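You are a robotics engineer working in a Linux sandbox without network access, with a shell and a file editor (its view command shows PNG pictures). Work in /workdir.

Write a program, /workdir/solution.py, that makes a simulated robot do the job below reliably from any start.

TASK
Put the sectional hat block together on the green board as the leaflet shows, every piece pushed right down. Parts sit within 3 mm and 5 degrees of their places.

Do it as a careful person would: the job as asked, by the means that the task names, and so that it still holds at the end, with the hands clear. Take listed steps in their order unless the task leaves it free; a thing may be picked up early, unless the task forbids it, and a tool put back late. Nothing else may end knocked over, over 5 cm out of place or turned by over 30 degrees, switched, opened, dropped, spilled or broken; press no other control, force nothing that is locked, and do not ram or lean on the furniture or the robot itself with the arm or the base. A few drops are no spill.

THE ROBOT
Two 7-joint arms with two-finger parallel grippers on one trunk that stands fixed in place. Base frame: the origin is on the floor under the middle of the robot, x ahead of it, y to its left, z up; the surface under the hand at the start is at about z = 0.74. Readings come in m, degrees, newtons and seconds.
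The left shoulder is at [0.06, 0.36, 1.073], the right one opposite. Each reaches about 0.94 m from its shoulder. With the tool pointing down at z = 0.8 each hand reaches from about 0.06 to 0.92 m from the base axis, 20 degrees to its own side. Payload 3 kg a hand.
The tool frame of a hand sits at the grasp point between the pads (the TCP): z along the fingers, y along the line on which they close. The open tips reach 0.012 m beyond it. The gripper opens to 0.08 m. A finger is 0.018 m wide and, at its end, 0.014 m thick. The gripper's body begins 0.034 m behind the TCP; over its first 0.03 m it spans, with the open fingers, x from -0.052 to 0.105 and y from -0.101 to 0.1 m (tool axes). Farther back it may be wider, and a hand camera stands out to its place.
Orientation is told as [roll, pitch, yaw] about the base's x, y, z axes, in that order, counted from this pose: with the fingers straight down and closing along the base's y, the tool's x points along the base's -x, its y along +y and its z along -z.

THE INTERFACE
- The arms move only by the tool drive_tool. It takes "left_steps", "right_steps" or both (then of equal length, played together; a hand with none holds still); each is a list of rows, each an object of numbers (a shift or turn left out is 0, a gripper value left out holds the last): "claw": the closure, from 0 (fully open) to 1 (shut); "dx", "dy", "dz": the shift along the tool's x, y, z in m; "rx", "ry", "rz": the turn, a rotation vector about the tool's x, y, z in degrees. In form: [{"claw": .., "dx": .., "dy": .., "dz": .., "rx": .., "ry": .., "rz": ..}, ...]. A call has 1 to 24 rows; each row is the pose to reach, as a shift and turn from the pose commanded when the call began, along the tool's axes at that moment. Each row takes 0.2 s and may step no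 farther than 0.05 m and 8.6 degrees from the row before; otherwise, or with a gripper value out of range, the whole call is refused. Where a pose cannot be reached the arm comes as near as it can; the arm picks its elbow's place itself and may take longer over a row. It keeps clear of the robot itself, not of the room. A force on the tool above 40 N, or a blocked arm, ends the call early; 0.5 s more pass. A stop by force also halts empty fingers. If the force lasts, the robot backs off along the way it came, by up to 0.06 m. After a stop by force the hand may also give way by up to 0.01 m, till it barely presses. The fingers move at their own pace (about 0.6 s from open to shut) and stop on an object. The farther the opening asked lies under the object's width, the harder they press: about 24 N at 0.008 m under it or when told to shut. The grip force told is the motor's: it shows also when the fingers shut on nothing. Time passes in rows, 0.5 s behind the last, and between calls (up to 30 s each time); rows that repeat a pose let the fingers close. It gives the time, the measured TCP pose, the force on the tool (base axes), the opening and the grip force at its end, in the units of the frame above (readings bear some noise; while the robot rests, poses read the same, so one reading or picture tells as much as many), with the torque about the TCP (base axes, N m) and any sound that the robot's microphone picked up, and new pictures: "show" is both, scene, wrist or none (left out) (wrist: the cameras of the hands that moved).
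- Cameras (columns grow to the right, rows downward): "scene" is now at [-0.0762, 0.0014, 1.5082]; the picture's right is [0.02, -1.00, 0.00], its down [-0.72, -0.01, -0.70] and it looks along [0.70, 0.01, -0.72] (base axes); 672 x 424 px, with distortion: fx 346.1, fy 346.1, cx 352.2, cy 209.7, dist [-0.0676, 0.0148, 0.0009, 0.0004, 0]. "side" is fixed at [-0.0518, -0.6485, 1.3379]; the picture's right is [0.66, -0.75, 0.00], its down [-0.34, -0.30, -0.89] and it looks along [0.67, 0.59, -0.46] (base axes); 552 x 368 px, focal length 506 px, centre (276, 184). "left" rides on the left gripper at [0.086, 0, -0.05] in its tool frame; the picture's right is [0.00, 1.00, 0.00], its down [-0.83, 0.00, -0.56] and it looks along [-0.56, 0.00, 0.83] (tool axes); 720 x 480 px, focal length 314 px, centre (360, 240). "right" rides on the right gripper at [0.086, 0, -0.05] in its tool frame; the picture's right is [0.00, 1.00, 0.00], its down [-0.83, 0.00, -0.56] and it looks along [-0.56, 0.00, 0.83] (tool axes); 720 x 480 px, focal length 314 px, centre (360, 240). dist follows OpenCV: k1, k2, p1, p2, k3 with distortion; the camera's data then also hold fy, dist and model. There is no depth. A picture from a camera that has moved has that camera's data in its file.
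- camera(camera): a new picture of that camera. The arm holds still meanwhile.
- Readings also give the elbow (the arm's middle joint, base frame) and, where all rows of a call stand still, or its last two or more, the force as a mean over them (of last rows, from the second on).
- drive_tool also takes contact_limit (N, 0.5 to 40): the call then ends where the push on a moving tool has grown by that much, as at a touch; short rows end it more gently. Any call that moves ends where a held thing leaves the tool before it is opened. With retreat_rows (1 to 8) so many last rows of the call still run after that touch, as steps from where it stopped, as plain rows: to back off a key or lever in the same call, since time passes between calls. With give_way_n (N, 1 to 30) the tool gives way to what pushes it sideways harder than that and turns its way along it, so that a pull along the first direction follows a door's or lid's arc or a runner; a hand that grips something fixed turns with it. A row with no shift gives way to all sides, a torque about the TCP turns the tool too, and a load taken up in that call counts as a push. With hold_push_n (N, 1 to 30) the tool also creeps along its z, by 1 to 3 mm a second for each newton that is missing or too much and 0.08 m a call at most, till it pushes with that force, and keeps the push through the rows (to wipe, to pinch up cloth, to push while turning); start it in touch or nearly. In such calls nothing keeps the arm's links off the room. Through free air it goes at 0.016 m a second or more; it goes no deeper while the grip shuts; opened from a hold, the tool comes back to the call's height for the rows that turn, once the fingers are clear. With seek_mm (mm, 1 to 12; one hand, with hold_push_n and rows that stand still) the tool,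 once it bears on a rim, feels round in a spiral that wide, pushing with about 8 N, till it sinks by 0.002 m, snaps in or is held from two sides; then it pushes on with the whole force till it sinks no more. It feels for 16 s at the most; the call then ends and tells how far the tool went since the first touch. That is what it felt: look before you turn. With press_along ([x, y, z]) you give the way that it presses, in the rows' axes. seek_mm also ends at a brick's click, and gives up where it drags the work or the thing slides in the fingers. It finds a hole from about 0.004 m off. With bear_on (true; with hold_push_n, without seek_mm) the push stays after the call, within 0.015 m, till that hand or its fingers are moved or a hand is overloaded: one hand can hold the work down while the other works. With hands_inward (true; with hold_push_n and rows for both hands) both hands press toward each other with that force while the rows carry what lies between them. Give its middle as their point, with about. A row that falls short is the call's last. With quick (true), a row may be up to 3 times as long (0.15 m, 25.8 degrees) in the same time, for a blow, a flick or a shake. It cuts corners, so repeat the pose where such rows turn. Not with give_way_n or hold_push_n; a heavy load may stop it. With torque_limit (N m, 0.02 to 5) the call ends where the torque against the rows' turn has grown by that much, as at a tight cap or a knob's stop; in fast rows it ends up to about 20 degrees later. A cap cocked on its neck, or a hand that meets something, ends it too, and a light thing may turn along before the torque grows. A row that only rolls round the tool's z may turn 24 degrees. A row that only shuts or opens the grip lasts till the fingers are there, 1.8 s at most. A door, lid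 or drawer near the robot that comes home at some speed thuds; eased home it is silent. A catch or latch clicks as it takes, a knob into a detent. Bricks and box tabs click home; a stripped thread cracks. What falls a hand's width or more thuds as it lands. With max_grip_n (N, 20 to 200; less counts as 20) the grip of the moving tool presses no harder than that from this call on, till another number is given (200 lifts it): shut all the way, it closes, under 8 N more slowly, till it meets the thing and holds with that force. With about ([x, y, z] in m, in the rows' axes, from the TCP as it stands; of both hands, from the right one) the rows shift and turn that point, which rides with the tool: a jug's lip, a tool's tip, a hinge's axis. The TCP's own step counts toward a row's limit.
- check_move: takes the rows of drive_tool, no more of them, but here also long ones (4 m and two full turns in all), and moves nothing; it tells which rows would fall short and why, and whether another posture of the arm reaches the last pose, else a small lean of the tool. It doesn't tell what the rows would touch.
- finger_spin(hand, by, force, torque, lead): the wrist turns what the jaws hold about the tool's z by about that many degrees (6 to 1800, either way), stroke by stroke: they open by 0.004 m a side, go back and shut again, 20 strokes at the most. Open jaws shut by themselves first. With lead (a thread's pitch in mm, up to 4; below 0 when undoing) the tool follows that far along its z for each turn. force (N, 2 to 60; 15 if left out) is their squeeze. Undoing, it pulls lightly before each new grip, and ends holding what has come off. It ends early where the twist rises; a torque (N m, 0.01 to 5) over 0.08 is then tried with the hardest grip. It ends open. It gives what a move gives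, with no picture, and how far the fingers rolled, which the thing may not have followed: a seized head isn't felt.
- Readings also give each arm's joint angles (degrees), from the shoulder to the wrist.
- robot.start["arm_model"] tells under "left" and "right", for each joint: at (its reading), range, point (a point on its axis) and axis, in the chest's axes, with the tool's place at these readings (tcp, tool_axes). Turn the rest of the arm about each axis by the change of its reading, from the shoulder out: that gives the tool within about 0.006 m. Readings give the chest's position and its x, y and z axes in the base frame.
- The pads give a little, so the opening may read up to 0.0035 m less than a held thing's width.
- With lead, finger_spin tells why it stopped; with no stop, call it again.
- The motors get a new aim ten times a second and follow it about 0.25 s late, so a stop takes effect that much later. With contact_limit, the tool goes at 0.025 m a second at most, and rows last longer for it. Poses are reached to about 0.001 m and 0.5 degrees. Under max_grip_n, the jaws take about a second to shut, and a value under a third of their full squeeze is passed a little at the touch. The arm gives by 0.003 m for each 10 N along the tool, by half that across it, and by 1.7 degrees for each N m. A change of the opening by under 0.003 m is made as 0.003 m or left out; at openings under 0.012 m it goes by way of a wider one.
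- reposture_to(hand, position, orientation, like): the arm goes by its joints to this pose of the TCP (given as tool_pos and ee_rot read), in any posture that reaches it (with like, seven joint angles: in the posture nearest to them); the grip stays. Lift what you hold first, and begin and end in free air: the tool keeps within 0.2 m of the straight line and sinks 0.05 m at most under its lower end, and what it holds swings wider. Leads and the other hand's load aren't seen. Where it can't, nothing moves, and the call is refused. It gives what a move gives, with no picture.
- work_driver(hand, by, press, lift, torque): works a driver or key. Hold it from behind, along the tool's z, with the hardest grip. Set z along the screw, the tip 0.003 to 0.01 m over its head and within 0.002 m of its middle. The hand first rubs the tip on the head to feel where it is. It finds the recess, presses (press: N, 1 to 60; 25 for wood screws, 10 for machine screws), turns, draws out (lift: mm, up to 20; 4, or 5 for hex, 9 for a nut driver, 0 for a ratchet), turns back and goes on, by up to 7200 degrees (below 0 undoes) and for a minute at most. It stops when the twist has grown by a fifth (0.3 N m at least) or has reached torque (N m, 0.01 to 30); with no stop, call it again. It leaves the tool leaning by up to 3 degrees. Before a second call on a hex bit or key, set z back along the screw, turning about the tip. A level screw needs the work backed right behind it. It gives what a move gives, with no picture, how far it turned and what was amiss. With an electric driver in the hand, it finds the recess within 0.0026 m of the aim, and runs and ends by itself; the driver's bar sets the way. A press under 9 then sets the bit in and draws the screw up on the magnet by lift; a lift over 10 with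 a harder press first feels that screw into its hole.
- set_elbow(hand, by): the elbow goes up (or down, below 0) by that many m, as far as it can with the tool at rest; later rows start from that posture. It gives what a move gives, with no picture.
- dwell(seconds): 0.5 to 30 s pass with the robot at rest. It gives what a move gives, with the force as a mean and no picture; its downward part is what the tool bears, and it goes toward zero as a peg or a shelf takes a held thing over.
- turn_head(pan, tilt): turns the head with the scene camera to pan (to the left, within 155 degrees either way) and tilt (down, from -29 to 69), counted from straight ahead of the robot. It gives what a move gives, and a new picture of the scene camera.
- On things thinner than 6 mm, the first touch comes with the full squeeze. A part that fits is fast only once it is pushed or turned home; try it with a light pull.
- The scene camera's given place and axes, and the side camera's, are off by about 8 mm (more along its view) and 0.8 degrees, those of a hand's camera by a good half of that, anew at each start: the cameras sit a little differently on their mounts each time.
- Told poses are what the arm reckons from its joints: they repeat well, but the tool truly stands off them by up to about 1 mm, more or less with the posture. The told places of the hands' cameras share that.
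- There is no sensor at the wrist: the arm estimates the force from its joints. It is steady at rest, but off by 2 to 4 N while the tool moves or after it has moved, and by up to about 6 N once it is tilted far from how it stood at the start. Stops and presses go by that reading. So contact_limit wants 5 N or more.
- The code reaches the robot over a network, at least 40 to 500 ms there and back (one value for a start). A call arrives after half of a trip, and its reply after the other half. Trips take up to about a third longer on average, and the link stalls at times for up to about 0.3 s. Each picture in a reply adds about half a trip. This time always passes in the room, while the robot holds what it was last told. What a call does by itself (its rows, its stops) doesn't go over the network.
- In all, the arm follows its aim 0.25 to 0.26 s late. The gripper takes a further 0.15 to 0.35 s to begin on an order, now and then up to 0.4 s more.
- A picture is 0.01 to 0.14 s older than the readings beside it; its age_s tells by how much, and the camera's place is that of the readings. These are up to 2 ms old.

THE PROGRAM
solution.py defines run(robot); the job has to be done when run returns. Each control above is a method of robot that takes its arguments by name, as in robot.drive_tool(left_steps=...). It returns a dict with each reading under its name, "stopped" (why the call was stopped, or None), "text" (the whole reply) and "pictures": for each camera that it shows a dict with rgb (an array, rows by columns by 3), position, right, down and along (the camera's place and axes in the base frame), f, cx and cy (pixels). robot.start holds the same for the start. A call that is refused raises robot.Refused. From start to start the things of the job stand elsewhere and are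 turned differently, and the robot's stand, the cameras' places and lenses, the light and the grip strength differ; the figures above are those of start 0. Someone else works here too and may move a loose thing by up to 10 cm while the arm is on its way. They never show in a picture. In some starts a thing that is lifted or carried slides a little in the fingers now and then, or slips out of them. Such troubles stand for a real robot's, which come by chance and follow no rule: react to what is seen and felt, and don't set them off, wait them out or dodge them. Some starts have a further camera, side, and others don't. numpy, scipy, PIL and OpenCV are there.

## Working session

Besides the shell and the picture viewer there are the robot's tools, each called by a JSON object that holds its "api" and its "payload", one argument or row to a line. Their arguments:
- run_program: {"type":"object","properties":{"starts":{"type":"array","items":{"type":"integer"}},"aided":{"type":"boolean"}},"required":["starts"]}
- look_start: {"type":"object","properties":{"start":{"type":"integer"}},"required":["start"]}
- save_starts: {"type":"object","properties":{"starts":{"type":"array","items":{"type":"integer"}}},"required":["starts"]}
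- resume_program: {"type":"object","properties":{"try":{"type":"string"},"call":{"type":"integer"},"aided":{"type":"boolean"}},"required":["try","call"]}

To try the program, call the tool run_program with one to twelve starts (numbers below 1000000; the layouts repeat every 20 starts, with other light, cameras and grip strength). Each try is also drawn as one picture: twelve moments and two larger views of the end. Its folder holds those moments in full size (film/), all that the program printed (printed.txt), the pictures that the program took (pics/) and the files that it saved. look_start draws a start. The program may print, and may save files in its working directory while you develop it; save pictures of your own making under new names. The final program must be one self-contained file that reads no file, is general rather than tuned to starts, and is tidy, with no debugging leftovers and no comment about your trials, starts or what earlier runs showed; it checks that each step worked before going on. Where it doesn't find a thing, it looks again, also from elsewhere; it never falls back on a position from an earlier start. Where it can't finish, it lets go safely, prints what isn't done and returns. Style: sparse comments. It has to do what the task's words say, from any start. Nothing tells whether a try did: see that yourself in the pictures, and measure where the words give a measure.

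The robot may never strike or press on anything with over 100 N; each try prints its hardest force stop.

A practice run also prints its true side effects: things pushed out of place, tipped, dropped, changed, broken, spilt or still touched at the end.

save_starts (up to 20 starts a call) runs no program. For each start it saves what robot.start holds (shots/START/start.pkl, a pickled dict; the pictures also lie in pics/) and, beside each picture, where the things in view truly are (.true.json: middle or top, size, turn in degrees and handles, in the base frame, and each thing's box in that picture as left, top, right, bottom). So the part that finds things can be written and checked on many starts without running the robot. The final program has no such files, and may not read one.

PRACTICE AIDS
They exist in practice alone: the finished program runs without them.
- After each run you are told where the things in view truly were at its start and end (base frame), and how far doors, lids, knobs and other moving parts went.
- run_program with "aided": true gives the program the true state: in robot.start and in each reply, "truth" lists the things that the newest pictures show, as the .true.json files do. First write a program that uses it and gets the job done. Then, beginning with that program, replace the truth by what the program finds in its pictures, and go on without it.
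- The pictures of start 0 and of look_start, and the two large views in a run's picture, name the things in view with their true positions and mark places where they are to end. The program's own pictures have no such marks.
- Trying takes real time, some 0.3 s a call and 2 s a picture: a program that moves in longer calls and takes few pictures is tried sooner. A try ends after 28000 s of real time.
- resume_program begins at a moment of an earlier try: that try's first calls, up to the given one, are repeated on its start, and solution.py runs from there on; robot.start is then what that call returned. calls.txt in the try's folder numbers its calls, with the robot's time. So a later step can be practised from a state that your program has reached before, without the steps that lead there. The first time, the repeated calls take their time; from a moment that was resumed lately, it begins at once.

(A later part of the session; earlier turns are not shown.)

```bash
cd /workdir && cat src/a_geom.py src/aa_hand.py src/b_shapes.py
```

```text
"""Builds the sectional hat block on its board with two arms and their hand cameras."""
from collections import Counter, namedtuple
from contextlib import suppress
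from itertools import permutations, product

import cv2
import numpy as np
from scipy.ndimage import gaussian_filter1d
from scipy.optimize import least_squares
from scipy.spatial import ConvexHull
from scipy.spatial.transform import Rotation

TABLE_Z = 0.74
BOARD_SIZE = (0.245, 0.27, 0.018)
CROWN_AXES = (0.074, 0.088)
BRIM_AXES = (0.117, 0.131)
CROWN_HEIGHT = 0.075
BRIM_HEIGHT = 0.024
SLOT_FLOOR = 0.005
FLAT = (0.006, 0.006, 0.0004, 0.1, 0.1, 5)
NUDGED = (0.003, 0.003, 0.002, 2, 2, 3)
FREE = (0.005, 0.005, 0.005, 5, 5, 5)
SEATED = (0.002, 0.002, 0.0003, 0.1, 0.1, 2)
UP = np.array([0.0, 0.0, 1.0])
TOOL_DOWN = np.diag([-1.0, 1.0, -1.0, 1.0])


# Rigid poses are 4 x 4 matrices; lengths are in m and angles in degrees.

def shift(x=0.0, y=0.0, z=0.0):
    pose = np.eye(4)
    pose[:3, 3] = x, y, z
    return pose


def moved(poses, offsets):
    """Poses shifted along the base's axes."""
    offsets = np.asarray(offsets)
    steps = np.zeros((*offsets.shape[:-1], 4, 4))
    steps[..., :3, 3] = offsets
    return poses + steps


def turn(x=0.0, y=0.0, z=0.0):
    pose = np.eye(4)
    pose[:3, :3] = Rotation.from_rotvec([x, y, z], degrees=True).as_matrix()
    return pose


def twist(six):
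    return shift(*six[:3]) @ turn(*six[3:])


def untwist(pose):
    return np.r_[pose[:3, 3], Rotation.from_matrix(pose[:3, :3]).as_rotvec(degrees=True)]


def inverse(pose):
    return np.linalg.inv(pose)


def stance(yaw=0.0, pitch=0.0, roll=0.0):
    """Tool orientation; a positive pitch raises the hand camera."""
    return turn(z=yaw) @ turn(y=pitch) @ turn(x=roll) @ TOOL_DOWN


def leaning(yaw, x, y):
    """Tool orientation as a yaw and then a lean about the base's level axes."""
    return turn(x, y) @ stance(yaw)


def apply(pose, points):
    origin = pose[..., None, :3, 3] if pose.ndim > 2 else pose[:3, 3]
    return np.asarray(points) @ pose[..., :3, :3].swapaxes(-1, -2) + origin


def flat_pose(x, y, z, yaw):
    return shift(x, y, z) @ turn(z=yaw)


def yaw_of(pose):
    return np.degrees(np.arctan2(pose[1, 0] - pose[0, 1], pose[0, 0] + pose[1, 1]))


def tilt_of(pose):
    return np.degrees(np.arccos(np.clip(pose[..., 2, 2], -1, 1)))


def is_near(pose, other, within, degrees):
    error = untwist(inverse(pose) @ other)
    return np.linalg.norm(error[:3]) < within and np.linalg.norm(error[3:]) < degrees


def polyline(stops, count):
    """Points along straight legs, about count of them in all, that include every stop but the first."""
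    stops = np.array(stops, float)
    lengths = np.linalg.norm(np.diff(stops, axis=0), axis=1)
    step = max(lengths.sum() / (count - len(lengths)), 0.004)
    return [point for a, b, length in zip(stops, stops[1:], lengths)
            for point in np.linspace(a, b, int(length / step) + 2)[1:]]


def poses_along(stops, step):
    """Tool poses through stops of position, yaw and lean, with a soft beginning and end."""
    legs = np.diff(stops, axis=0)
    rows = np.maximum(np.linalg.norm(legs[:, :3], axis=1) / step, np.linalg.norm(legs[:, 3:], axis=1) / 7)
    rows = np.r_[0, np.cumsum(rows + 1e-9)]
    count = int(rows[-1]) + 1
    marks = np.r_[0.4, np.arange(1, count), count - 0.4, count] if count > 2 else np.arange(count) + 1.0
    columns = [np.interp(marks * rows[-1] / count, rows, column) for column in np.transpose(stops)]
    return [shift(*row[:3]) @ leaning(*row[3:]) for row in zip(*columns)]


def wrap(angle, period=360.0):
    return (angle + period / 2) % period - period / 2


def unit(vectors):
    return vectors / (np.linalg.norm(vectors, axis=-1, keepdims=True) + 1e-12)


def dots(a, b):
    return (a * b).sum(-1)


def box_corners(xs, ys, zs):
    return np.array(list(product(xs, ys, zs)), float)


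def hull_planes(points):
    return np.unique(ConvexHull(points).equations.round(5), axis=0)


def chords(planes, starts, directions):
    """Where lines enter and leave a convex solid, in multiples of their directions."""
    rate = directions @ planes[:, :3].T
    rate = np.where(np.abs(rate) < 1e-9, 1e-9, rate)
    cut = -(starts @ planes[:, :3].T + planes[:, 3]) / rate
    return np.where(rate < 0, cut, -np.inf).max(-1), np.where(rate > 0, cut, np.inf).min(-1)



# Boxes around the hand's body, rear housing, camera and wrist, in the tool frame.
HAND_BOXES = (((-0.028, 0.028), (-0.104, 0.104), (-0.1, -0.032)), ((-0.054, -0.028), (-0.07, 0.07), (-0.09, -0.04)),
              ((0.03, 0.107), (-0.02, 0.02), (-0.085, -0.038)), ((-0.06, 0.06), (-0.06, 0.06), (-0.25, -0.1)))
PAD = box_corners(np.linspace(-0.008, 0.008, 5), (0,), np.linspace(-0.007, 0.011, 10))


def finger_corners(opening):
    """Convex parts of both fingers."""
    parts = []
    for side in (-1, 1):
        pad = box_corners((-0.009, 0.009), side * (opening / 2 + np.array([0, 0.014])), (-0.008, 0.012))
        root = box_corners((-0.0105, 0.0105), side * (opening / 2 + np.array([0.006, 0.026])), (-0.034,))
        parts += [pad, np.vstack([pad[pad[:, 2] < 0], root])]
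    return parts


def hand_outline():
    """Points on the hand, and for each how it moves along the tool's y as the fingers open."""
    body = []
    for box in HAND_BOXES:
        spacing = 0.011 if box[2][1] > -0.05 else 0.04
        xs, ys = (np.linspace(a, b, int((b - a) / spacing) + 2) for a, b in box[:2])
        body += [box_corners(xs, ys, box[2][1:]), box_corners(box[0], ys[::2], np.linspace(*box[2], 4)[:-1])]
    finger = np.vstack([box_corners((-0.009, 0, 0.009), (0, 0.007, 0.014), (0.012,))] + [
        box_corners((-0.01, 0.01), (inner, outer), (z,))
        for inner, outer, z in ((0, 0.015, -0.002), (0.002, 0.018, -0.014), (0.004, 0.022, -0.024))])
    points = np.vstack(body + [finger, finger * [1, -1, 1]])
    spread = np.zeros(len(points))
    spread[-2 * len(finger):] = np.repeat([0.5, -0.5], len(finger))
    return points, spread[:, None] * [0, 1, 0]


HAND_POINTS, HAND_SPREAD = hand_outline()


def hand_points(opening):
    return HAND_POINTS + np.minimum(opening, 0.08)[..., None, None] * HAND_SPREAD


def hand_gap(points, opening=None):
    """How far a set of points keeps from all that the hand sweeps along its z; with an opening, the fingers count."""
    x, y, z = points[..., 0], np.abs(points[..., 1]), points[..., 2]
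    gaps = [np.max([xs[0] - x, x - xs[1], y - ys[1], z - zs[1]], 0) for xs, ys, zs in HAND_BOXES]
    if opening is not None:
        gaps.append(np.max([np.abs(x) - 0.0105, y - np.asarray(opening)[..., None] / 2 - 0.026, z - 0.012], 0))
    return np.min(gaps, (0, -1))

class Shape:
    """A kind of piece, as a stack of outlines. Its x points outward from the board's middle, and its origin lies
    under the middle of its bounding box. It may be let go up to drop above its seat; entry tells how far out
    it comes down, and the height at which it moves over the seat."""

    def __init__(self, name, rings, wood, seats, pinches, drop, entry=(0.0, 0.02), holes=(), parts=None):
        rings = np.array(rings, float)
        self.name, self.wood, self.seats, self.drop, self.entry = name, wood, seats, drop, entry
        self.radius = (rings[..., 0].max() + rings[..., 0].min()) / 2
        self.rings = rings - [self.radius, 0, 0]
        self.corners = self.rings.reshape(-1, 3)
        self.height = self.corners[:, 2].max()
        parts = [self.rings[:, part].reshape(-1, 3) for part in parts or [slice(None)]]
        self.solids = [hull_planes(part) for part in parts]
        self.volume = sum(ConvexHull(part).volume for part in parts)
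        self.holes = [(x - self.radius, y) for x, y in holes]
        self.points, self.tangents, self.faces = self.sample_edges()
        middle = self.points[np.abs(self.points[:, 1]) < 0.025]
        self.core = (middle.min(0) + middle.max(0)) / 2
        grid = box_corners(*(np.linspace(a, b, int((b - a) / 0.011) + 2) for a, b in zip(self.corners.min(0), self.corners.max(0))))
        self.skin = np.vstack([self.points[::2], grid[self.contains(grid, 1e-4)]])
        self.grasps, self.widths, self.costs = map(np.concatenate, zip(*map(self.list_grasps, pinches)))

    def turned(self, pose, rotation):
        """The pose after a turn about the piece's core."""
        return pose @ shift(*self.core) @ rotation @ shift(*-self.core)

    def contains(self, points, margin):
        return np.any([(points @ planes[:, :3].T + planes[:, 3] < margin).all(-1) for planes in self.solids], 0)

    def list_grasps(self, pinch):
        """Tool poses from all around a pinch, with the widths gripped and a cost for a small or off-centre hold."""
        tools = shift(-self.radius) @ pinch @ AROUND
        closing = tools[:, :3, 1]
        enter, leave = np.swapaxes([chords(planes - [0, 0, 0, 1e-5], apply(tools, PAD), closing[:, None])
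                                    for planes in self.solids], 0, 1)
        near, far = np.where(enter < leave, enter, 1).min(0), np.where(enter < leave, leave, -1).max(0)
        first, last = near.min(1, keepdims=True), far.max(1, keepdims=True)
        share = ((near < first + 0.003) & (far > last - 0.003) & (near < far)).mean(1)
        tools[:, :3, 3] += closing * (first + last) / 2
        lever = np.linalg.norm(np.cross((tools[:, :3, 3] - self.core) * [1, 1, 0.3], closing), axis=1)
        good = (share > 0.17) & (hand_gap(apply(inverse(tools), self.skin)) > 0.001)
        cost = 2 * (1 / share[good] - 1) ** 1.5 + (lever[good] * self.volume / 4e-6 / share[good]) ** 2
        return tools[good], (last - first)[good, 0], cost

    def sample_edges(self, spacing=0.003):
        """Points along all edges, with the edge's direction and the normals of its two faces."""
        ring, ahead = self.rings, np.roll(self.rings, -1, 1)
        walls = unit(np.cross(ahead[1:] - ring[:-1], ring[1:] - ahead[:-1]))
        cap = np.tile([0.0, 0.0, 1.0], (1, ring.shape[1], 1))
        faces = np.concatenate([-cap, walls, cap])
        groups = [(ring, ahead, faces[:-1], faces[1:]), (ring[:-1], ring[1:], walls, np.roll(walls, 1, 1))]
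        samples = []
        for group in groups:
            for a, b, first, second in zip(*(g.reshape(-1, 3) for g in group)):
                count = max(1, int(np.linalg.norm(b - a) / spacing))
                samples += [(a + (b - a) * (i + 0.5) / count, unit(b - a), first, second) for i in range(count)]
        for (x, y), t in product(self.holes, np.linspace(0, 2 * np.pi, 12, endpoint=False)):
            out = np.array([np.cos(t), np.sin(t), 0])
            samples.append(([x, y, self.height] + HOLE_RADIUS * out, np.cross(out, [0, 0, 1]), [0, 0, 1], -out))
        samples = np.array(samples, float)
        return samples[:, 0], samples[:, 1], samples[:, 2:]

    def visible(self, eye):
        """Indices of the edge points that an eye (in the piece's frame) sees, and which are on the outline."""
        facing = dots((eye - self.points)[:, None], self.faces) > 0
        outline = facing[:, 0] != facing[:, 1]
        index = np.nonzero(outline | (facing.all(1) & (dots(self.faces[:, 0], self.faces[:, 1]) < 0.55)))[0]
        if len(self.solids) > 1:
            outside = self.points[index] + 0.002 * self.faces[index].sum(1)
            index = index[~hidden(eye, outside, [(planes, np.eye(4)) for planes in self.solids])]
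        return index, outline[index]


def brim_rings(inner, outer, half_angle, bevel=0.0):
    def wall(axes, inset, side):
        end = half_angle - inset / np.mean(axes)
        points = arc(*np.subtract(axes, side * inset), end - bevel / np.mean(axes), 13)
        first, last = arc(*np.subtract(axes, side * (inset + bevel)), end, 2)
        return ([first, *points, last] if bevel else points)[::side]

    levels = [(0, bevel), (bevel, 0), (BRIM_HEIGHT - bevel, 0), (BRIM_HEIGHT, bevel)][::1 if bevel else 3]
    return [[(x, y, z) for x, y in wall(outer, inset, 1) + wall(inner, inset, -1)] for z, inset in levels]


def brim_parts(count):
    """Splits a curved outline with count points on each wall into four nearly convex parts."""
    cuts = np.linspace(0, count - 1, 5).round().astype(int)
    return [np.r_[a:b + 1, 2 * count - 1 - b:2 * count - a] for a, b in zip(cuts, cuts[1:])]


def crown_rings(axes, outline, shoulder=0.014):
    """Outlines of a cut from the crown, whose top edge is rounded; outline(a, b, z) gives one."""
    levels = [(0, 0)] + [(CROWN_HEIGHT - shoulder * (1 - np.sin(t)), shoulder * (1 - np.cos(t)))
                         for t in np.linspace(0, np.pi / 2, 5)]
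    return [[(x, y, z) for x, y in outline(axes[0] - inset, axes[1] - inset, z)] for z, inset in levels]


def arc(a, b, half_angle, count):
    return [(a * np.cos(t), b * np.sin(t)) for t in np.linspace(-half_angle, half_angle, count)]


def end_outline(a, b, _):
    return arc(a, b, np.arccos(0.03 / a), 17)


def side_outline(a, b, z):
    inner = 0.0185 + 0.006 * z / CROWN_HEIGHT
    return [(inner, -0.0229)] + arc(a, b, np.arcsin(0.0229 / b), 5) + [(inner, 0.0229)]


def slip_outline(a, b, _):
    return [(x, side * b * np.sqrt(1 - (x / a) ** 2))
            for x, side in ((0.0235, -1), (0.0295, -1), (0.0295, 1), (0.0235, 1))]


def wedge_rings():
    return [[(x, -y, z), (x, y, z), (-x, y, z), (-x, -y, z)]
            for x, y, z in ((0.0182, 0.02, 0), (0.0186, 0.0228, 0.005), (0.024, 0.0228, CROWN_HEIGHT - 0.0003))]


def pinches(axis, xs, ys, zs):
    """Tool poses that close along one of the piece's axes, on a grid given in mm."""
    closing = {"x": stance(90), "y": stance(), "z": stance(roll=90)}[axis]
    return [shift(*point / 1000) @ closing for point in box_corners(xs, ys, zs)]


def brim_pinches(a, b):
    return [shift(a * np.cos(t), b * np.sin(t), z) @ stance(90 + np.degrees(np.arctan2(a * np.sin(t), b * np.cos(t))))
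            for t in np.linspace(-0.5, 0.5, 11) for z in (0.016, 0.019, 0.022, 0.025, 0.028)]


AROUND = np.array([turn(z=flip) @ turn(y=angle) for flip in (0, 180) for angle in range(0, 360, 6)])
END_PINCHES = pinches("x", [59], [0], [20, 52, 57, 62]) + pinches("z", [40, 48, 56, 64], range(-40, 41, 10), [37.5])
SIDE_PINCHES = (pinches("x", [48], [-8, 0, 8], [18, 37, 52, 57, 62]) + pinches("y", [39, 47, 55], [0], [18, 37, 52, 60])
                + pinches("z", [32, 42, 52], [-12, 0, 12], [37.5]))
WEDGE_PINCHES = (pinches("y", [-8, 0, 8], [0], [18, 37, 57, 74, 77]) + pinches("x", [0], [-8, 0, 8], [18, 37, 57])
                 + pinches("z", [-10, 0, 10], [-12, 0, 12], [37.5]))
SLIP_PINCHES = (pinches("x", [26.5], [-55, -30, -15, 0, 15, 30, 55], [8, 37, 64, 76])
                + pinches("z", [14, 16.3, 36.7, 39], [-48, -40, -30, 0, 30, 40, 48], [37.5]))

HOLE_RADIUS = 0.006
LONG_BRIM = Shape("long brim piece", brim_rings((0.076, 0.09), BRIM_AXES, 0.774, 0.0012), "light", (0, 180),
                  brim_pinches(0.0965, 0.1105), 0.013, (0.0, 0.02), [(0.0886, -0.0417), (0.0886, 0.0417)], brim_parts(15))
SHORT_BRIM = Shape("short brim piece", brim_rings((0.0903, 0.076), (0.131, 0.1167), 0.774), "dark", (-90, 90),
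                   brim_pinches(0.1105, 0.0965), 0.013, (0.004, 0.0218), [(0.1013, -0.0363), (0.1013, 0.0363)], brim_parts(13))
END = Shape("crown end piece", crown_rings(CROWN_AXES[::-1], end_outline), "light", (90, -90), END_PINCHES, 0.006, (-0.01, 0.0195))
SIDE = Shape("crown side piece", crown_rings(CROWN_AXES, side_outline), "light", (0, 180), SIDE_PINCHES, 0.0095, (-0.003, 0.0195))
WEDGE = Shape("crown wedge", wedge_rings(), "dark", (0,), WEDGE_PINCHES, 0.016)
SLIP = Shape("sizing slip", crown_rings((0.088, 0.0735), slip_outline), "red", (90, -90), SLIP_PINCHES, 0.014)
LEAFLET_ORDER = (LONG_BRIM, SHORT_BRIM, END, SIDE, WEDGE, SLIP)
PEGS = [(sx * x, sy * y, height) for sx, sy in product((-1, 1), repeat=2) for x, y, height in
        ((0.0885, 0.042, 0.02), (0.0365, 0.1015, 0.02), (0.028, 0.054, 0.015), (0.048, 0, 0.015))]


class Piece:
    def __init__(self, shape, pose, seat=None):
        self.shape, self.pose, self.seat = shape, pose, seat

    def core(self):
        return apply(self.pose, self.shape.core)

    def stands(self):
        return tilt_of(self.pose) < 3 and self.pose[2, 3] < TABLE_Z + SLOT_FLOOR + 0.002

    def rests(self):
        """Whether it stands, or lies flat on the table."""
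        return self.stands() or is_near(self.pose, laid_flat(self.shape, self.pose), 0.001, 1)

    def solids(self):
        return [(planes, self.pose) for planes in self.shape.solids]


def seat_pose(board, shape, seat):
    return board @ turn(z=seat) @ shift(shape.radius)


def fits_seat(shape, seat, pose, above=0.003):
    """Whether a piece is in its seat, or up to so far above it. The wedge has play until the slips are in."""
    error = untwist(inverse(seat) @ pose)
    angle = wrap(yaw_of(inverse(seat) @ pose), 180 if shape is WEDGE else 360)
    play = 0.008 if shape is WEDGE else 0.0035
    return np.hypot(*error[:2]) < play and abs(error[2]) < above and abs(angle) < 5 and tilt_of(pose) < 5


def laid_flat(shape, pose):
    """The pose in which the piece's most downward face lies on the table."""
    normals = np.vstack(shape.solids)[:, :3] @ pose[:3, :3].T
    core = shift(*apply(pose, shape.core))
    pose = core @ turn(*np.degrees(np.cross(UP, normals[normals[:, 2].argmin()]))) @ inverse(core) @ pose
    return shift(z=TABLE_Z - apply(pose, shape.corners)[:, 2].min()) @ pose


def furniture_height(board, points):
    """The table with the two leaflets behind the board (one leans back, one forward) and the cabinet beside it."""
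    ahead, aside, _ = np.moveaxis(apply(inverse(board), points), -1, 0)
    foot = 0.156 - 0.1 * np.maximum(aside - 0.15, 0)
    leaflets = np.where((aside < -0.05) & (ahead > 0.19), 1.0, 2 * (ahead - foot))
    return TABLE_Z + np.clip(leaflets, 0.115 * ((aside < -0.54) & (ahead > 0.03)), 0.27)


def edge_distance(board, points):
    """How far points are inside the working part of the table."""
    ahead, aside, _ = np.moveaxis(apply(inverse(board), points), -1, 0)
    return np.min([ahead + 0.39, aside + 0.55, 0.6 - aside], 0)
```

```bash
cd /workdir && cat src/c_view.py src/d_fit.py src/e_find.py; cat build.sh g.sh mkres.py t_p2.py
```

```text
class View:
    """One picture with its camera; pose is the told one until a mount correction is put on."""

    def __init__(self, picture, mount=None, balance=1.0):
        self.rgb = (picture["rgb"] / balance).astype(np.float32)
        u, _, vt = np.linalg.svd(np.column_stack([picture[k] for k in ("right", "down", "along")]))
        self.told = shift(*picture["position"])
        self.told[:3, :3] = u @ vt
        self.pose = self.told if mount is None else self.told @ mount
        self.focal = np.array([picture["f"], picture.get("fy", picture["f"])])
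        self.centre = np.array([picture["cx"], picture["cy"]]) - 0.5
        self.radial = picture.get("dist", (0.0, 0.0))[:2]
        self.tool = None
        self.solids = []
        self.fingers = np.zeros(self.rgb.shape[:2], np.uint8)

    def project(self, points, pose=None):
        pose = self.pose if pose is None else pose
        local = (points - pose[:3, 3]) @ pose[:3, :3]
        ray = np.clip(local[..., :2] / np.maximum(local[..., 2:], 1e-3), -3, 3)
        r2 = (ray ** 2).sum(-1, keepdims=True)
        return ray * (1 + self.radial[0] * r2 + self.radial[1] * r2 ** 2) * self.focal + self.centre

    def sample(self, image, pixels):
        pixels = pixels.astype(np.float32)
        return cv2.remap(image, pixels[..., 0], pixels[..., 1], cv2.INTER_LINEAR, borderMode=cv2.BORDER_REPLICATE)

    def contains(self, pixels, margin=4):
        return ((pixels > margin) & (pixels < np.array(self.rgb.shape[1::-1]) - 1 - margin)).all(-1)

    def profiles(self, pixels, normals, steps):
        """Colours along each normal, averaged over a short stretch of the edge."""
        along = np.stack([normals[:, 1], -normals[:, 0]], 1)[:, None]
        line = pixels[:, None] + steps[None, :, None] * normals[:, None]
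        return sum(self.sample(self.rgb, line + k * along) for k in (-1.5, 0, 1.5)) / 3


# The band of redness, log((R + 15) / (G + 15)) with the table as grey, that each wood shows at these levels of R.
RED_LEVELS = (0, 30, 60, 150, 200, 255)
TINTS = {"light": ((0, 0.12, 0.12, 0.1, 0.06, 0.03), (0.1, 0.33, 0.27, 0.23, 0.19, 0.14)),
         "dark": ((0, 0.2, 0.2, 0.15, 0.11, 0.1), (0.1, 0.58, 0.5, 0.42, 0.35, 0.2)),
         "red": ((0, 0.4, 0.48, 0.42, 0.32, 0.25), (0.1, 1.0, 1.1, 0.9, 0.8, 0.7))}


def likeness(colours, wood):
    """How well colours fit a wood, from 0 to 1. Near black nothing can be told; glare may well be light wood."""
    red, green = colours[..., 0], colours[..., 1]
    tint = np.log((red + 15) / (green + 15))
    low, high = (np.interp(red, RED_LEVELS, band) for band in TINTS[wood])
    fit = np.clip(0.5 + np.minimum(tint - low, high - tint) / 0.05, 0, 1)
    fit = 0.3 + (fit - 0.3) * np.clip(np.minimum(red - 6, 250 - green) / 30, 0, 1)
    return np.maximum(fit, np.clip((green - 165) / 50, 0, 0.75)) if wood == "light" else fit


def plane_grid(low, high, z, step):
    xs, ys = (np.arange(low[i], high[i], step) for i in (0, 1))
    return np.stack(np.meshgrid(xs, ys, [z], indexing="ij"), -1)[:, :, 0]


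def best_peaks(response, trust, steps, reach):
    """Per row, the place and clearness (0 to 1) of the best local peak, near and trusted ones preferred."""
    left, mid, right, trust = response[:, :-2], response[:, 1:-1], response[:, 2:], trust[:, 1:-1]
    away = np.abs(steps[1:-1]) / np.reshape(reach, (-1, 1))
    merit = np.where((mid > left) & (mid >= right) & (away <= 1), trust * mid / (3 + mid) * (1 - 0.6 * away ** 2), 0)
    best = np.arange(len(mid)), merit.argmax(1)
    a, b, c = left[best], mid[best], right[best]
    fine = np.clip((a - c) / (2 * (a - 2 * b + c) - 1e-9), -0.5, 0.5)
    return steps[best[1] + 1] + fine * (steps[1] - steps[0]), (merit[best] > 0) * trust[best] * np.clip(b - 0.3, 0, 1)


def image_normals(view, points, tangents):
    pixels = view.project(points)
    along = unit(view.project(points + 1e-3 * tangents) - pixels)
    return pixels, np.stack([-along[:, 1], along[:, 0]], 1)


def board_lines():
    """Points and directions on the white outline that is painted on the board."""
    points, tangents = [], []
    t = np.linspace(0, 2 * np.pi, 120, endpoint=False)
    for a, b in (CROWN_AXES, BRIM_AXES):
        points.append(np.c_[a * np.cos(t), b * np.sin(t)])
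        tangents.append(np.c_[-a * np.sin(t), b * np.cos(t)])
    strokes = [((-0.06, y), (0.06, y), 20) for y in (-0.03, -0.023, 0.023, 0.03)]
    strokes += [((x, -0.017), (x, 0.017), 8) for x in (-0.018, 0.018)]
    for corner in np.array(list(product((-1, 1), repeat=2))) / np.sqrt(2):
        strokes.append((corner * np.add(CROWN_AXES, 0.005), corner * np.add(BRIM_AXES, -0.005), 8))
    for start, end, count in strokes:
        points.append(np.linspace(start, end, count))
        tangents.append(np.tile(np.subtract(end, start), (count, 1)))
    return tuple(np.pad(a, ((0, 0), (0, 1))) for a in (np.vstack(points), unit(np.vstack(tangents))))


LINE_POINTS, LINE_TANGENTS = board_lines()


def search_board(view, low, high, step=0.002):
    """Coarse pose of the board in one picture, and how well its white lines match there."""
    grid = plane_grid(np.subtract(low, 0.14), np.add(high, 0.14), TABLE_Z + BOARD_SIZE[2], step)
    pixels = view.project(grid)
    grey = np.log(view.sample(view.rgb.mean(2), pixels) + 20)
    ridge = cv2.morphologyEx(grey, cv2.MORPH_TOPHAT, np.ones((7, 7), np.uint8))
    ridge = cv2.GaussianBlur(np.minimum(ridge, 0.4) * view.contains(pixels), (0, 0), 1.0)
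    ridge += np.random.default_rng(0).normal(0, 0.01, ridge.shape).astype(np.float32)
    half = int(0.14 / step)
    best = (-1.0, None)
    for yaw in range(-90, 90, 4):
        stencil = np.zeros((2 * half + 1,) * 2, np.float32)
        cells = (apply(turn(z=yaw), LINE_POINTS)[:, :2] / step).round().astype(int) + half
        stencil[cells[:, 0], cells[:, 1]] = 1
        match = cv2.matchTemplate(ridge, cv2.GaussianBlur(stencil, (0, 0), 1.5), cv2.TM_CCOEFF_NORMED)
        _, score, _, (j, i) = cv2.minMaxLoc(match)
        if score > best[0]:
            best = (score, flat_pose(*grid[i + half, j + half], yaw))
    return best


def hidden(eye, points, solids):
    """Which points have one of the convex solids (planes, pose) between them and the eye."""
    blocked, rays = np.zeros(len(points), bool), points - eye
    for planes, pose in solids:
        enter, leave = chords(planes @ inverse(pose), eye, rays)
        blocked |= np.maximum(enter, 0) < np.minimum(leave, 1) - 0.002 / np.linalg.norm(rays, axis=1)
    return blocked


# Model points with the pixels and normals at which they were found, how clearly, and the search width.
Match = namedtuple("Match", "points pixels normals strength width")


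def match_marks(view, pose, points, tangents, reach, solids, respond):
    """Searches across each point's line, within reach (m), for the best peak of a response."""
    eye, world = view.pose[:3, 3], apply(pose, points)
    pixels, normals = image_normals(view, world, tangents @ pose[:3, :3].T)
    seen = np.nonzero(view.contains(pixels))[0]
    seen = seen[~hidden(eye, world[seen], [*solids, *view.solids])]
    if len(seen) < 5:
        return []
    pixels, normals = pixels[seen], normals[seen]
    width = np.clip(reach * view.focal[0] / np.linalg.norm(world[seen] - eye, axis=1), 1.5, 25)
    steps = np.arange(-width.max() - 6, width.max() + 6, 0.5)
    offset, strength = best_peaks(*respond(view.profiles(pixels, normals, steps), seen), steps, width)
    return [Match(points[seen], pixels + offset[:, None] * normals, normals, strength, width)]


def ridge_response(colours, _):
    ridge = -150 * gaussian_filter1d(np.log(colours.mean(2) + 30), 3.2, axis=1, order=2)
    return np.maximum(ridge, 0), np.ones_like(ridge)


def match_piece(view, shape, pose, reach, solids):
    eye = apply(inverse(pose), view.pose[:3, 3])
    index, outline = shape.visible(eye)
    points, tangents = shape.points[index], shape.tangents[index]
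    # Directions are chosen so that the image normals point out of the piece.
    tangents = tangents * np.sign(dots(np.cross(points - eye, tangents), shape.faces[index].sum(1)) + 1e-12)[:, None]

    def respond(colours, seen):
        slope = gaussian_filter1d(colours, 2.0, axis=1, order=1)
        tint = slope - slope.mean(2, keepdims=True)
        edge = 50 * np.sqrt(slope.mean(2) ** 2 + 2 * (tint ** 2).sum(2)) / (colours.mean((1, 2))[:, None] + 25)
        wood = likeness(colours, shape.wood)
        inside, outside = np.roll(wood, 4, axis=1), np.roll(wood, -4, axis=1)
        return edge, (0.15 + 0.85 * inside) * np.where(outline[seen, None], 1 - 0.4 * outside, 0.3 + 0.7 * outside)

    return match_marks(view, pose, points, tangents, reach, solids, respond)


def match_board(view, board, reach, seated=(), solids=()):
    """Finds the white lines and the edges of the seated pieces; all points are in the board's frame."""
    placed = [Piece(p.shape, seat_pose(board, p.shape, p.seat)) for p in seated]
    solids = [*solids, *(solid for piece in placed for solid in piece.solids())]
    widened = [(planes - [0, 0, 0, 0.003], pose) for planes, pose in solids]
    matches = match_marks(view, board, LINE_POINTS, LINE_TANGENTS, reach, widened, ridge_response)
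    for piece in placed:
        matches += [match._replace(points=apply(inverse(board) @ piece.pose, match.points))
                    for match in match_piece(view, piece.shape, piece.pose, reach, solids)]
    return matches


def pose_rows(view, pose, points, normals):
    """How far points move along their image normals per unit of twist in the pose's frame."""
    world = apply(pose, points)
    base = view.project(world)
    slope = np.stack([dots(view.project(world + 1e-5 * pose[:3, i]) - base, normals) for i in range(3)], 1) / 1e-5
    return np.c_[slope, np.cross(points, slope) * np.pi / 180]


def fit(matcher, pose, views, spread, reaches):
    """Draws a pose onto the marks found in the views; spread says how free its six components are.
    Returns the pose and the share of the marks that the pictures bear out."""
    prior, spread, support = pose, np.asarray(spread, float), 0.0
    for reach in reaches:
        found = [(view, match) for view in views for match in matcher(view, pose, reach)]
        if not found:
            return pose, 0.0
        strength, width = (np.concatenate([match[k] for _, match in found]) for k in (3, 4))
        rows = np.vstack([pose_rows(view, pose, m.points, m.normals) for view, m in found]) * spread
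        for _ in range(4):
            errors = np.concatenate([dots(view.project(apply(pose, m.points)) - m.pixels, m.normals) for view, m in found])
            weights = 30 * len(views) / len(errors) * strength / (1 + (errors / np.maximum(0.25 * width, 0.5)) ** 2)
            pull = rows.T @ (weights * errors) + untwist(inverse(prior) @ pose) / spread
            pose = pose @ twist(-spread * np.linalg.solve(rows.T @ (rows * weights[:, None]) + np.eye(6), pull))
        support = np.mean(strength * np.exp(-0.5 * errors ** 2))
    return pose, support


def fit_piece(shape, pose, views, spread, reaches, solids=(), frame=None):
    """Fits a piece; spread is meant in the given frame, else in the piece's own."""
    frame = pose if frame is None else frame
    offset = inverse(frame) @ pose

    def matcher(view, at, reach):
        return [match._replace(points=apply(offset, match.points))
                for match in match_piece(view, shape, at @ offset, reach, solids)]

    frame, support = fit(matcher, frame, views, spread, reaches)
    return frame @ offset, support


def fit_board(board, views, spread, reaches, seated=(), solids=()):
    return fit(lambda view, at, reach: match_board(view, at, reach, seated, solids), board, views, spread, reaches)


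def calibrate(views, board):
    """Fits the camera's mount and the board's pose to several pictures of the empty board."""
    found = []
    for view in views:
        _, seen = search_board(view, board[:2, 3] - 0.035, board[:2, 3] + 0.035)
        seen = seen @ turn(z=180 * round((yaw_of(board) - yaw_of(seen)) / 180))
        seen, _ = fit_board(seen, [view], [0.01, 0.01, 0.01, 1, 1, 3], (0.006, 0.004, 0.002, 0.001))
        found += [(view, match) for match in match_board(view, seen, 0.001)]
    prior = np.r_[np.zeros(6), board[:2, 3], TABLE_Z + BOARD_SIZE[2], yaw_of(board)]
    spread = np.r_[0.004, 0.004, 0.008, [0.5] * 3, 0.1, 0.1, 0.0007, 20.0]
    strength = np.concatenate([match.strength for _, match in found])

    def misfit(x):
        mount, pose = twist(x[:6]), flat_pose(*x[6:])
        return np.concatenate([dots(view.project(apply(pose, m.points), view.told @ mount) - m.pixels, m.normals)
                               for view, m in found])

    def cost(x, scale):
        error = misfit(x)
        return np.r_[0.2 * strength * error / np.sqrt(1 + np.abs(error) / scale), (x - prior) / spread]

    guess = prior
    for scale in (5.0, 0.7):
        guess = least_squares(cost, guess, args=(scale,), x_scale="jac").x
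    return twist(guess[:6]), flat_pose(*guess[6:]), np.mean(strength * (np.abs(misfit(guess)) < 1.5))


def table_tint(views, board):
    """The colour of the table in front of the board, scaled to a green of 1."""
    grid = apply(board, plane_grid((-0.25, -0.3), (-0.15, 0.3), -BOARD_SIZE[2], 0.005))
    colours = np.vstack([view.sample(view.rgb, view.project(grid))[view.contains(view.project(grid))] for view in views]) + 1
    return np.median(colours / colours[:, 1:2], 0) if len(colours) else 1.0


class Hull:
    """For each wood, the space that shows its colour from all sides."""
    CELL = 0.004

    def __init__(self, views, board, low, high):
        self.low = np.array([*low, TABLE_Z - self.CELL])
        axes = [np.arange(a, b, self.CELL) for a, b in zip(self.low, (*high, TABLE_Z + 0.2))]
        self.grid, seen = np.stack(np.meshgrid(*axes, indexing="ij"), -1), []
        for view in views:
            colours = cv2.GaussianBlur(view.rgb, (0, 0), 1.0)
            woods = np.stack([likeness(colours, wood) for wood in TINTS], -1)
            # A piece of another wood may be in front, so that counts for a little.
            woods = np.maximum(woods, 0.4 * woods.max(-1, keepdims=True)).astype(np.float32)
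            woods[view.fingers > 0] = np.nan
            pixels = view.project(self.grid.reshape(len(self.grid), -1, 3))
            seen.append(np.where(view.contains(pixels, 1)[..., None], view.sample(woods, pixels), np.nan))
        self.filled = np.nan_to_num(np.sort(seen, 0)[:3].mean(0)).reshape(*self.grid.shape[:3], -1)
        self.filled[(edge_distance(board, self.grid) < 0) | (self.grid[..., 2] < furniture_height(board, self.grid) - 0.001)] = 0

    def erase(self, piece):
        near = np.linalg.norm(self.grid - apply(piece.pose, piece.shape.core), axis=-1) < 0.11
        near[near] = piece.shape.contains(apply(inverse(piece.pose), self.grid[near]), 0.004)
        self.filled[near] = 0

    def score(self, shape, poses, count):
        """High where the piece's surface is in the hull and its surroundings are not."""
        some = slice(None, None, len(shape.points) // count + 1)
        points, normals = shape.points[some], unit(shape.faces[some].sum(1))
        shells = np.vstack([points - 0.002 * normals, points + 0.008 * normals])
        cells = (poses[:, :3, :3] @ shells.T + (poses[:, :3, 3] - self.low)[..., None]) / self.CELL + 0.5
        index = np.ravel_multi_index(tuple(cells.astype(int).swapaxes(0, 1)), self.grid.shape[:3], "clip")
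        inside, outside = self.filled[..., list(TINTS).index(shape.wood)].ravel()[index].reshape(len(poses), 2, -1).mean(2).T
        return inside - 0.6 * outside

    def climb(self, shape, poses, freedom, rng):
        """Improves each pose by random steps; gives the scores and poses, the best first."""
        for size in np.geomspace(1.5, 0.25, 10):
            steps = rng.normal(size=(16, 6)) * freedom * size * [1, 1, 1, 1.5, 1.5, 1.5]
            steps = np.array([np.eye(4)] + [shape.turned(np.eye(4), twist(step)) for step in steps])
            tries = poses[:, None] @ steps
            scores = self.score(shape, tries.reshape(-1, 4, 4), 100).reshape(len(poses), -1)
            poses = tries[np.arange(len(poses)), scores.argmax(1)]
        order = np.argsort(-scores.max(1))
        return scores.max(1)[order], poses[order]

    def places(self, shape, tumbled):
        """Spots where the piece may be, each with the clearly different poses that it may have there."""
        rng, count = np.random.default_rng(0), 40000 if tumbled else 15000
        filled = self.filled[..., list(TINTS).index(shape.wood)] > 0.6
        height = TABLE_Z + SLOT_FLOOR * (shape is SLIP) + shape.core[2]
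        cores = self.grid[filled & (tumbled or np.abs(self.grid[..., 2] - height) < 0.6 * self.CELL)]
        if not len(cores):
            return []
        cores, turns = rng.choice(cores, count), rng.normal(size=(count, 4))
        if tumbled:
            turns[::2, :2] *= 0.25
        else:
            turns[:, :2], cores[:, 2] = 0, height
        poses = np.tile(np.eye(4), (count, 1, 1))
        poses[:, :3, :3], poses[:, :3, 3] = Rotation.from_quat(turns).as_matrix(), cores
        poses = poses @ shift(*-shape.core)
        freedom = np.multiply(FREE, [1] * 6 if tumbled else [1, 1, 0, 0, 0, 1])
        order = np.argsort(-self.score(shape, poses, 50))
        cells = (cores[order, :2] / 0.04).round()
        best = np.concatenate([order[(cells == cell).all(1)][:25] for cell in np.unique(cells[:300], axis=0)])
        spots = []
        for score, pose in zip(*self.climb(shape, poses[best], freedom, rng)):
            core = apply(pose, shape.core)
            if score > 0.35 and len(spots) < 5 and all(np.linalg.norm(core - other) > 0.025 for other, _ in spots):
                twins = [shape.turned(pose, turn(*angles))
                         for angles in Rotation.create_group("O" if tumbled else "C4").as_rotvec(degrees=True)]
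                scores, twins = self.climb(shape, np.array([pose] + twins), freedom / 2, rng)
                kept = []
                for twin in twins[scores > scores[0] - 0.13]:
                    if len(kept) < 10 and not any(is_near(twin, other, 1, 30) for other in kept):
                        kept.append(twin)
                spots.append((core, kept))
        return [poses for _, poses in spots]


FLIPS = (np.eye(4), turn(x=180), turn(y=180), turn(z=180))


def overlap(shape, pose, solids):
    """The share of a piece that would lie inside other things."""
    points = apply(pose, shape.points - 0.003 * unit(shape.faces.sum(1)))
    inside = [(apply(inverse(at), points) @ planes[:, :3].T + planes[:, 3] < 0).all(1) for planes, at in solids]
    return np.any(inside, 0).mean()


def poses_at_seat(shape, seat, relief):
    """Poses of a piece that sticks in its seat or leans near it."""
    leaning = np.array([shape.turned(seat @ shift(x), turn(y=angle))
                        for x, angle in product((-0.045, -0.03, -0.015, 0, 0.015), (-90, -55, -25, 0, 25, 55, 90))])
    leaning = moved(leaning, np.outer(-0.003 - relief.clearance(leaning, shape.skin), UP))
    return [*leaning, *moved(seat, np.outer(np.arange(0, shape.height, 0.01), UP))]


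def locate(shape, hull, views, solids, relief=None, seats=()):
    """The pose in which the pictures bear the piece out best, with its support. Given the relief,
    the piece may also have tumbled or may stick in one of the seats."""

    def refined(pose, spread):
        frame = shift(*apply(pose, shape.core))
        pose, support = fit_piece(shape, pose, views, spread, (0.008, 0.005, 0.003, 0.002, 0.002), solids, frame)
        return pose, support - overlap(shape, pose, solids)

    def settled(pose):
        pose, support = refined(pose, FREE)
        if shape.holes and pose[2, 2] < 0:
            pose, support = refined(pose @ shift(z=shape.height) @ turn(x=180), FREE)
        flat = laid_flat(shape, pose)
        propped = relief.clearance(pose, shape.skin) < 0.004 and not is_near(pose, flat, 0.005, 4)
        return [(pose, support - 0.05)] * int(propped) + [refined(flat, FLAT) for _ in range(int(is_near(pose, flat, 0.012, 12)))]

    def rounds():
        for poses in hull.places(shape, False):
            yield [refined(pose, FLAT) for pose in poses]
        if relief:
            for poses in hull.places(shape, True):
                yield [found for pose in poses for found in settled(pose)]
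            for seat in seats:
                yield [found for pose in poses_at_seat(shape, seat, relief) for found in settled(pose)]

    best = (None, 0.0)
    for fits in rounds():
        for count, turns in ((5, FLIPS[:1]), (2, FLIPS), (4, FLIPS[:1])) if relief else ():
            fits.sort(key=lambda found: -found[1])
            fits += [found for pose, _ in fits[:count] for flip in turns for found in settled(shape.turned(pose, flip))]
        best = max([best, *fits], key=lambda found: found[1])
        if best[1] > (0.75 if relief else 0.62):
            break
    return best
#!/bin/bash
# ./build.sh extra...  -> solution.py
cat src/*.py dbg.py "$@" > solution.py && python -c "import ast;ast.parse(open('solution.py').read())"
#!/bin/bash
# g.sh RUN [start] : condensed logs
for d in runs/$(printf %03d $1)_start${2:-*}; do echo "=== $d"; awk '/TROUBLE|INJECT|== drag/{t=1} /TROUBLE|INJECT|SLID|failed|forget|cpu|push|== drag|touch -?[0-9]|hand over|AIR|seat None/{print;next} /found/{if(t)print}' $d/log.txt | grep -v -E "go failed|text:" | sed -e 's/ piece//; s/out of the fingers//; s/crown //' | cut -c1-${W:-170}; grep -A12 Traceback $d/printed.txt 2>/dev/null | tail -8; done
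# mkres.py RUN START CALL : solution.py that restores the state of the first picture after CALL (hands must be empty)
exec(open('t_p2.py').read().split("if __name__")[0])
import os
run,st,call=int(sys.argv[1]),sys.argv[2],int(sys.argv[3])
S=shots(R(run,st));s=[s for s in S if s['call']>call][0]
A={}
for side in ('left','right'):
    q=[q for q in S if q['side']==side and q['board'] is not None][-1];v=load_view(0,q)
    A[side]=dict(mount=q['mount'].tolist(),board=q['board'].tolist(),balance=np.array(q['balance']).tolist(),camera=(inverse(q['tool'])@v.told).tolist())
slots=[b.tolist() for a,b,c in [q for q in S if len(q['pieces'])==11][0]['pieces'] if a==SLIP.name]
open('res.py','w').write(f'''
RES={dict(arms=A,slots=slots,pieces=[(a,b.tolist(),c) for a,b,c in s['pieces']])!r}
_ai=Arm.__init__
def ai(self,robot,side):
    robot.start['pictures']=dict(robot.start.get('pictures') or {{}});robot.start['pictures'][side]=dict(rgb=np.zeros((2,2,3)),right=[1,0,0],down=[0,1,0],along=[0,0,1],position=[0,0,0],f=1,cx=1,cy=1)
    _ai(self,robot,side)
    for k,v in RES['arms'][side].items(): setattr(self,k,np.array(v))
Arm.__init__=ai
def fb(self):
    self.board=self.arms[1].board;self.slots=[np.array(p) for p in RES['slots']]
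    self.pieces=[Piece(SH[a],np.array(b),c) for a,b,c in RES['pieces']]
    CALLS[0]={call}
    if self.missing(): self.free_hands();self.scan(np.array({[float(x) for x in sys.argv[4:6]]} or self.board[:2,3]))
Bench.find_board=fb
''')
os.system('./build.sh aid.py res.py')
print([(a,fmt(b),c) for a,b,c in s['pieces'] if c is None])
exec(open('dev.py').read())
import sys
class Rob: pass
def job_at(run,st,call):
    S=pickle.load(open(R(run,st)+'/shots.pkl','rb'))
    r=Rob();r.start=pickle.load(open(f'shots/{int(st)%20}/start.pkl','rb'))
    job=Job(r);s=[s for s in S if s['call']<=call][-1]
    for a in job.arms: a.board=[q['board'] for q in S if q['side']==a.side and q['board'] is not None][-1]
    job.board=job.arms[1].board
    job.pieces=[Piece(SH[a],b,c) for a,b,c in s['pieces']]
    return job
if __name__=='__main__':
  for st_,call,sh in (('6',263,WEDGE),('12',282,WEDGE),('13',226,SIDE)):
    job=job_at(22,st_,call)
    p=[p for p in job.pieces if p.shape is sh and p.seat is None][0];seat=job.open_seats(sh)[0]
    print(st_,fmt(p.pose),seat)
    for a in job.arms:
        t=pick_costs(a,job.relief(),sh,p.pose);g=seat_pose(a.board,sh,seat);q=place_costs(a,job.relief(p),sh,g,sh.drop)
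        print(a.side,'pick',np.isfinite(t).sum(),t.min(),'place',np.isfinite(q).sum(),q.min(), release_height(job.relief(p),g@sh.grasps,sh.widths).min())
```

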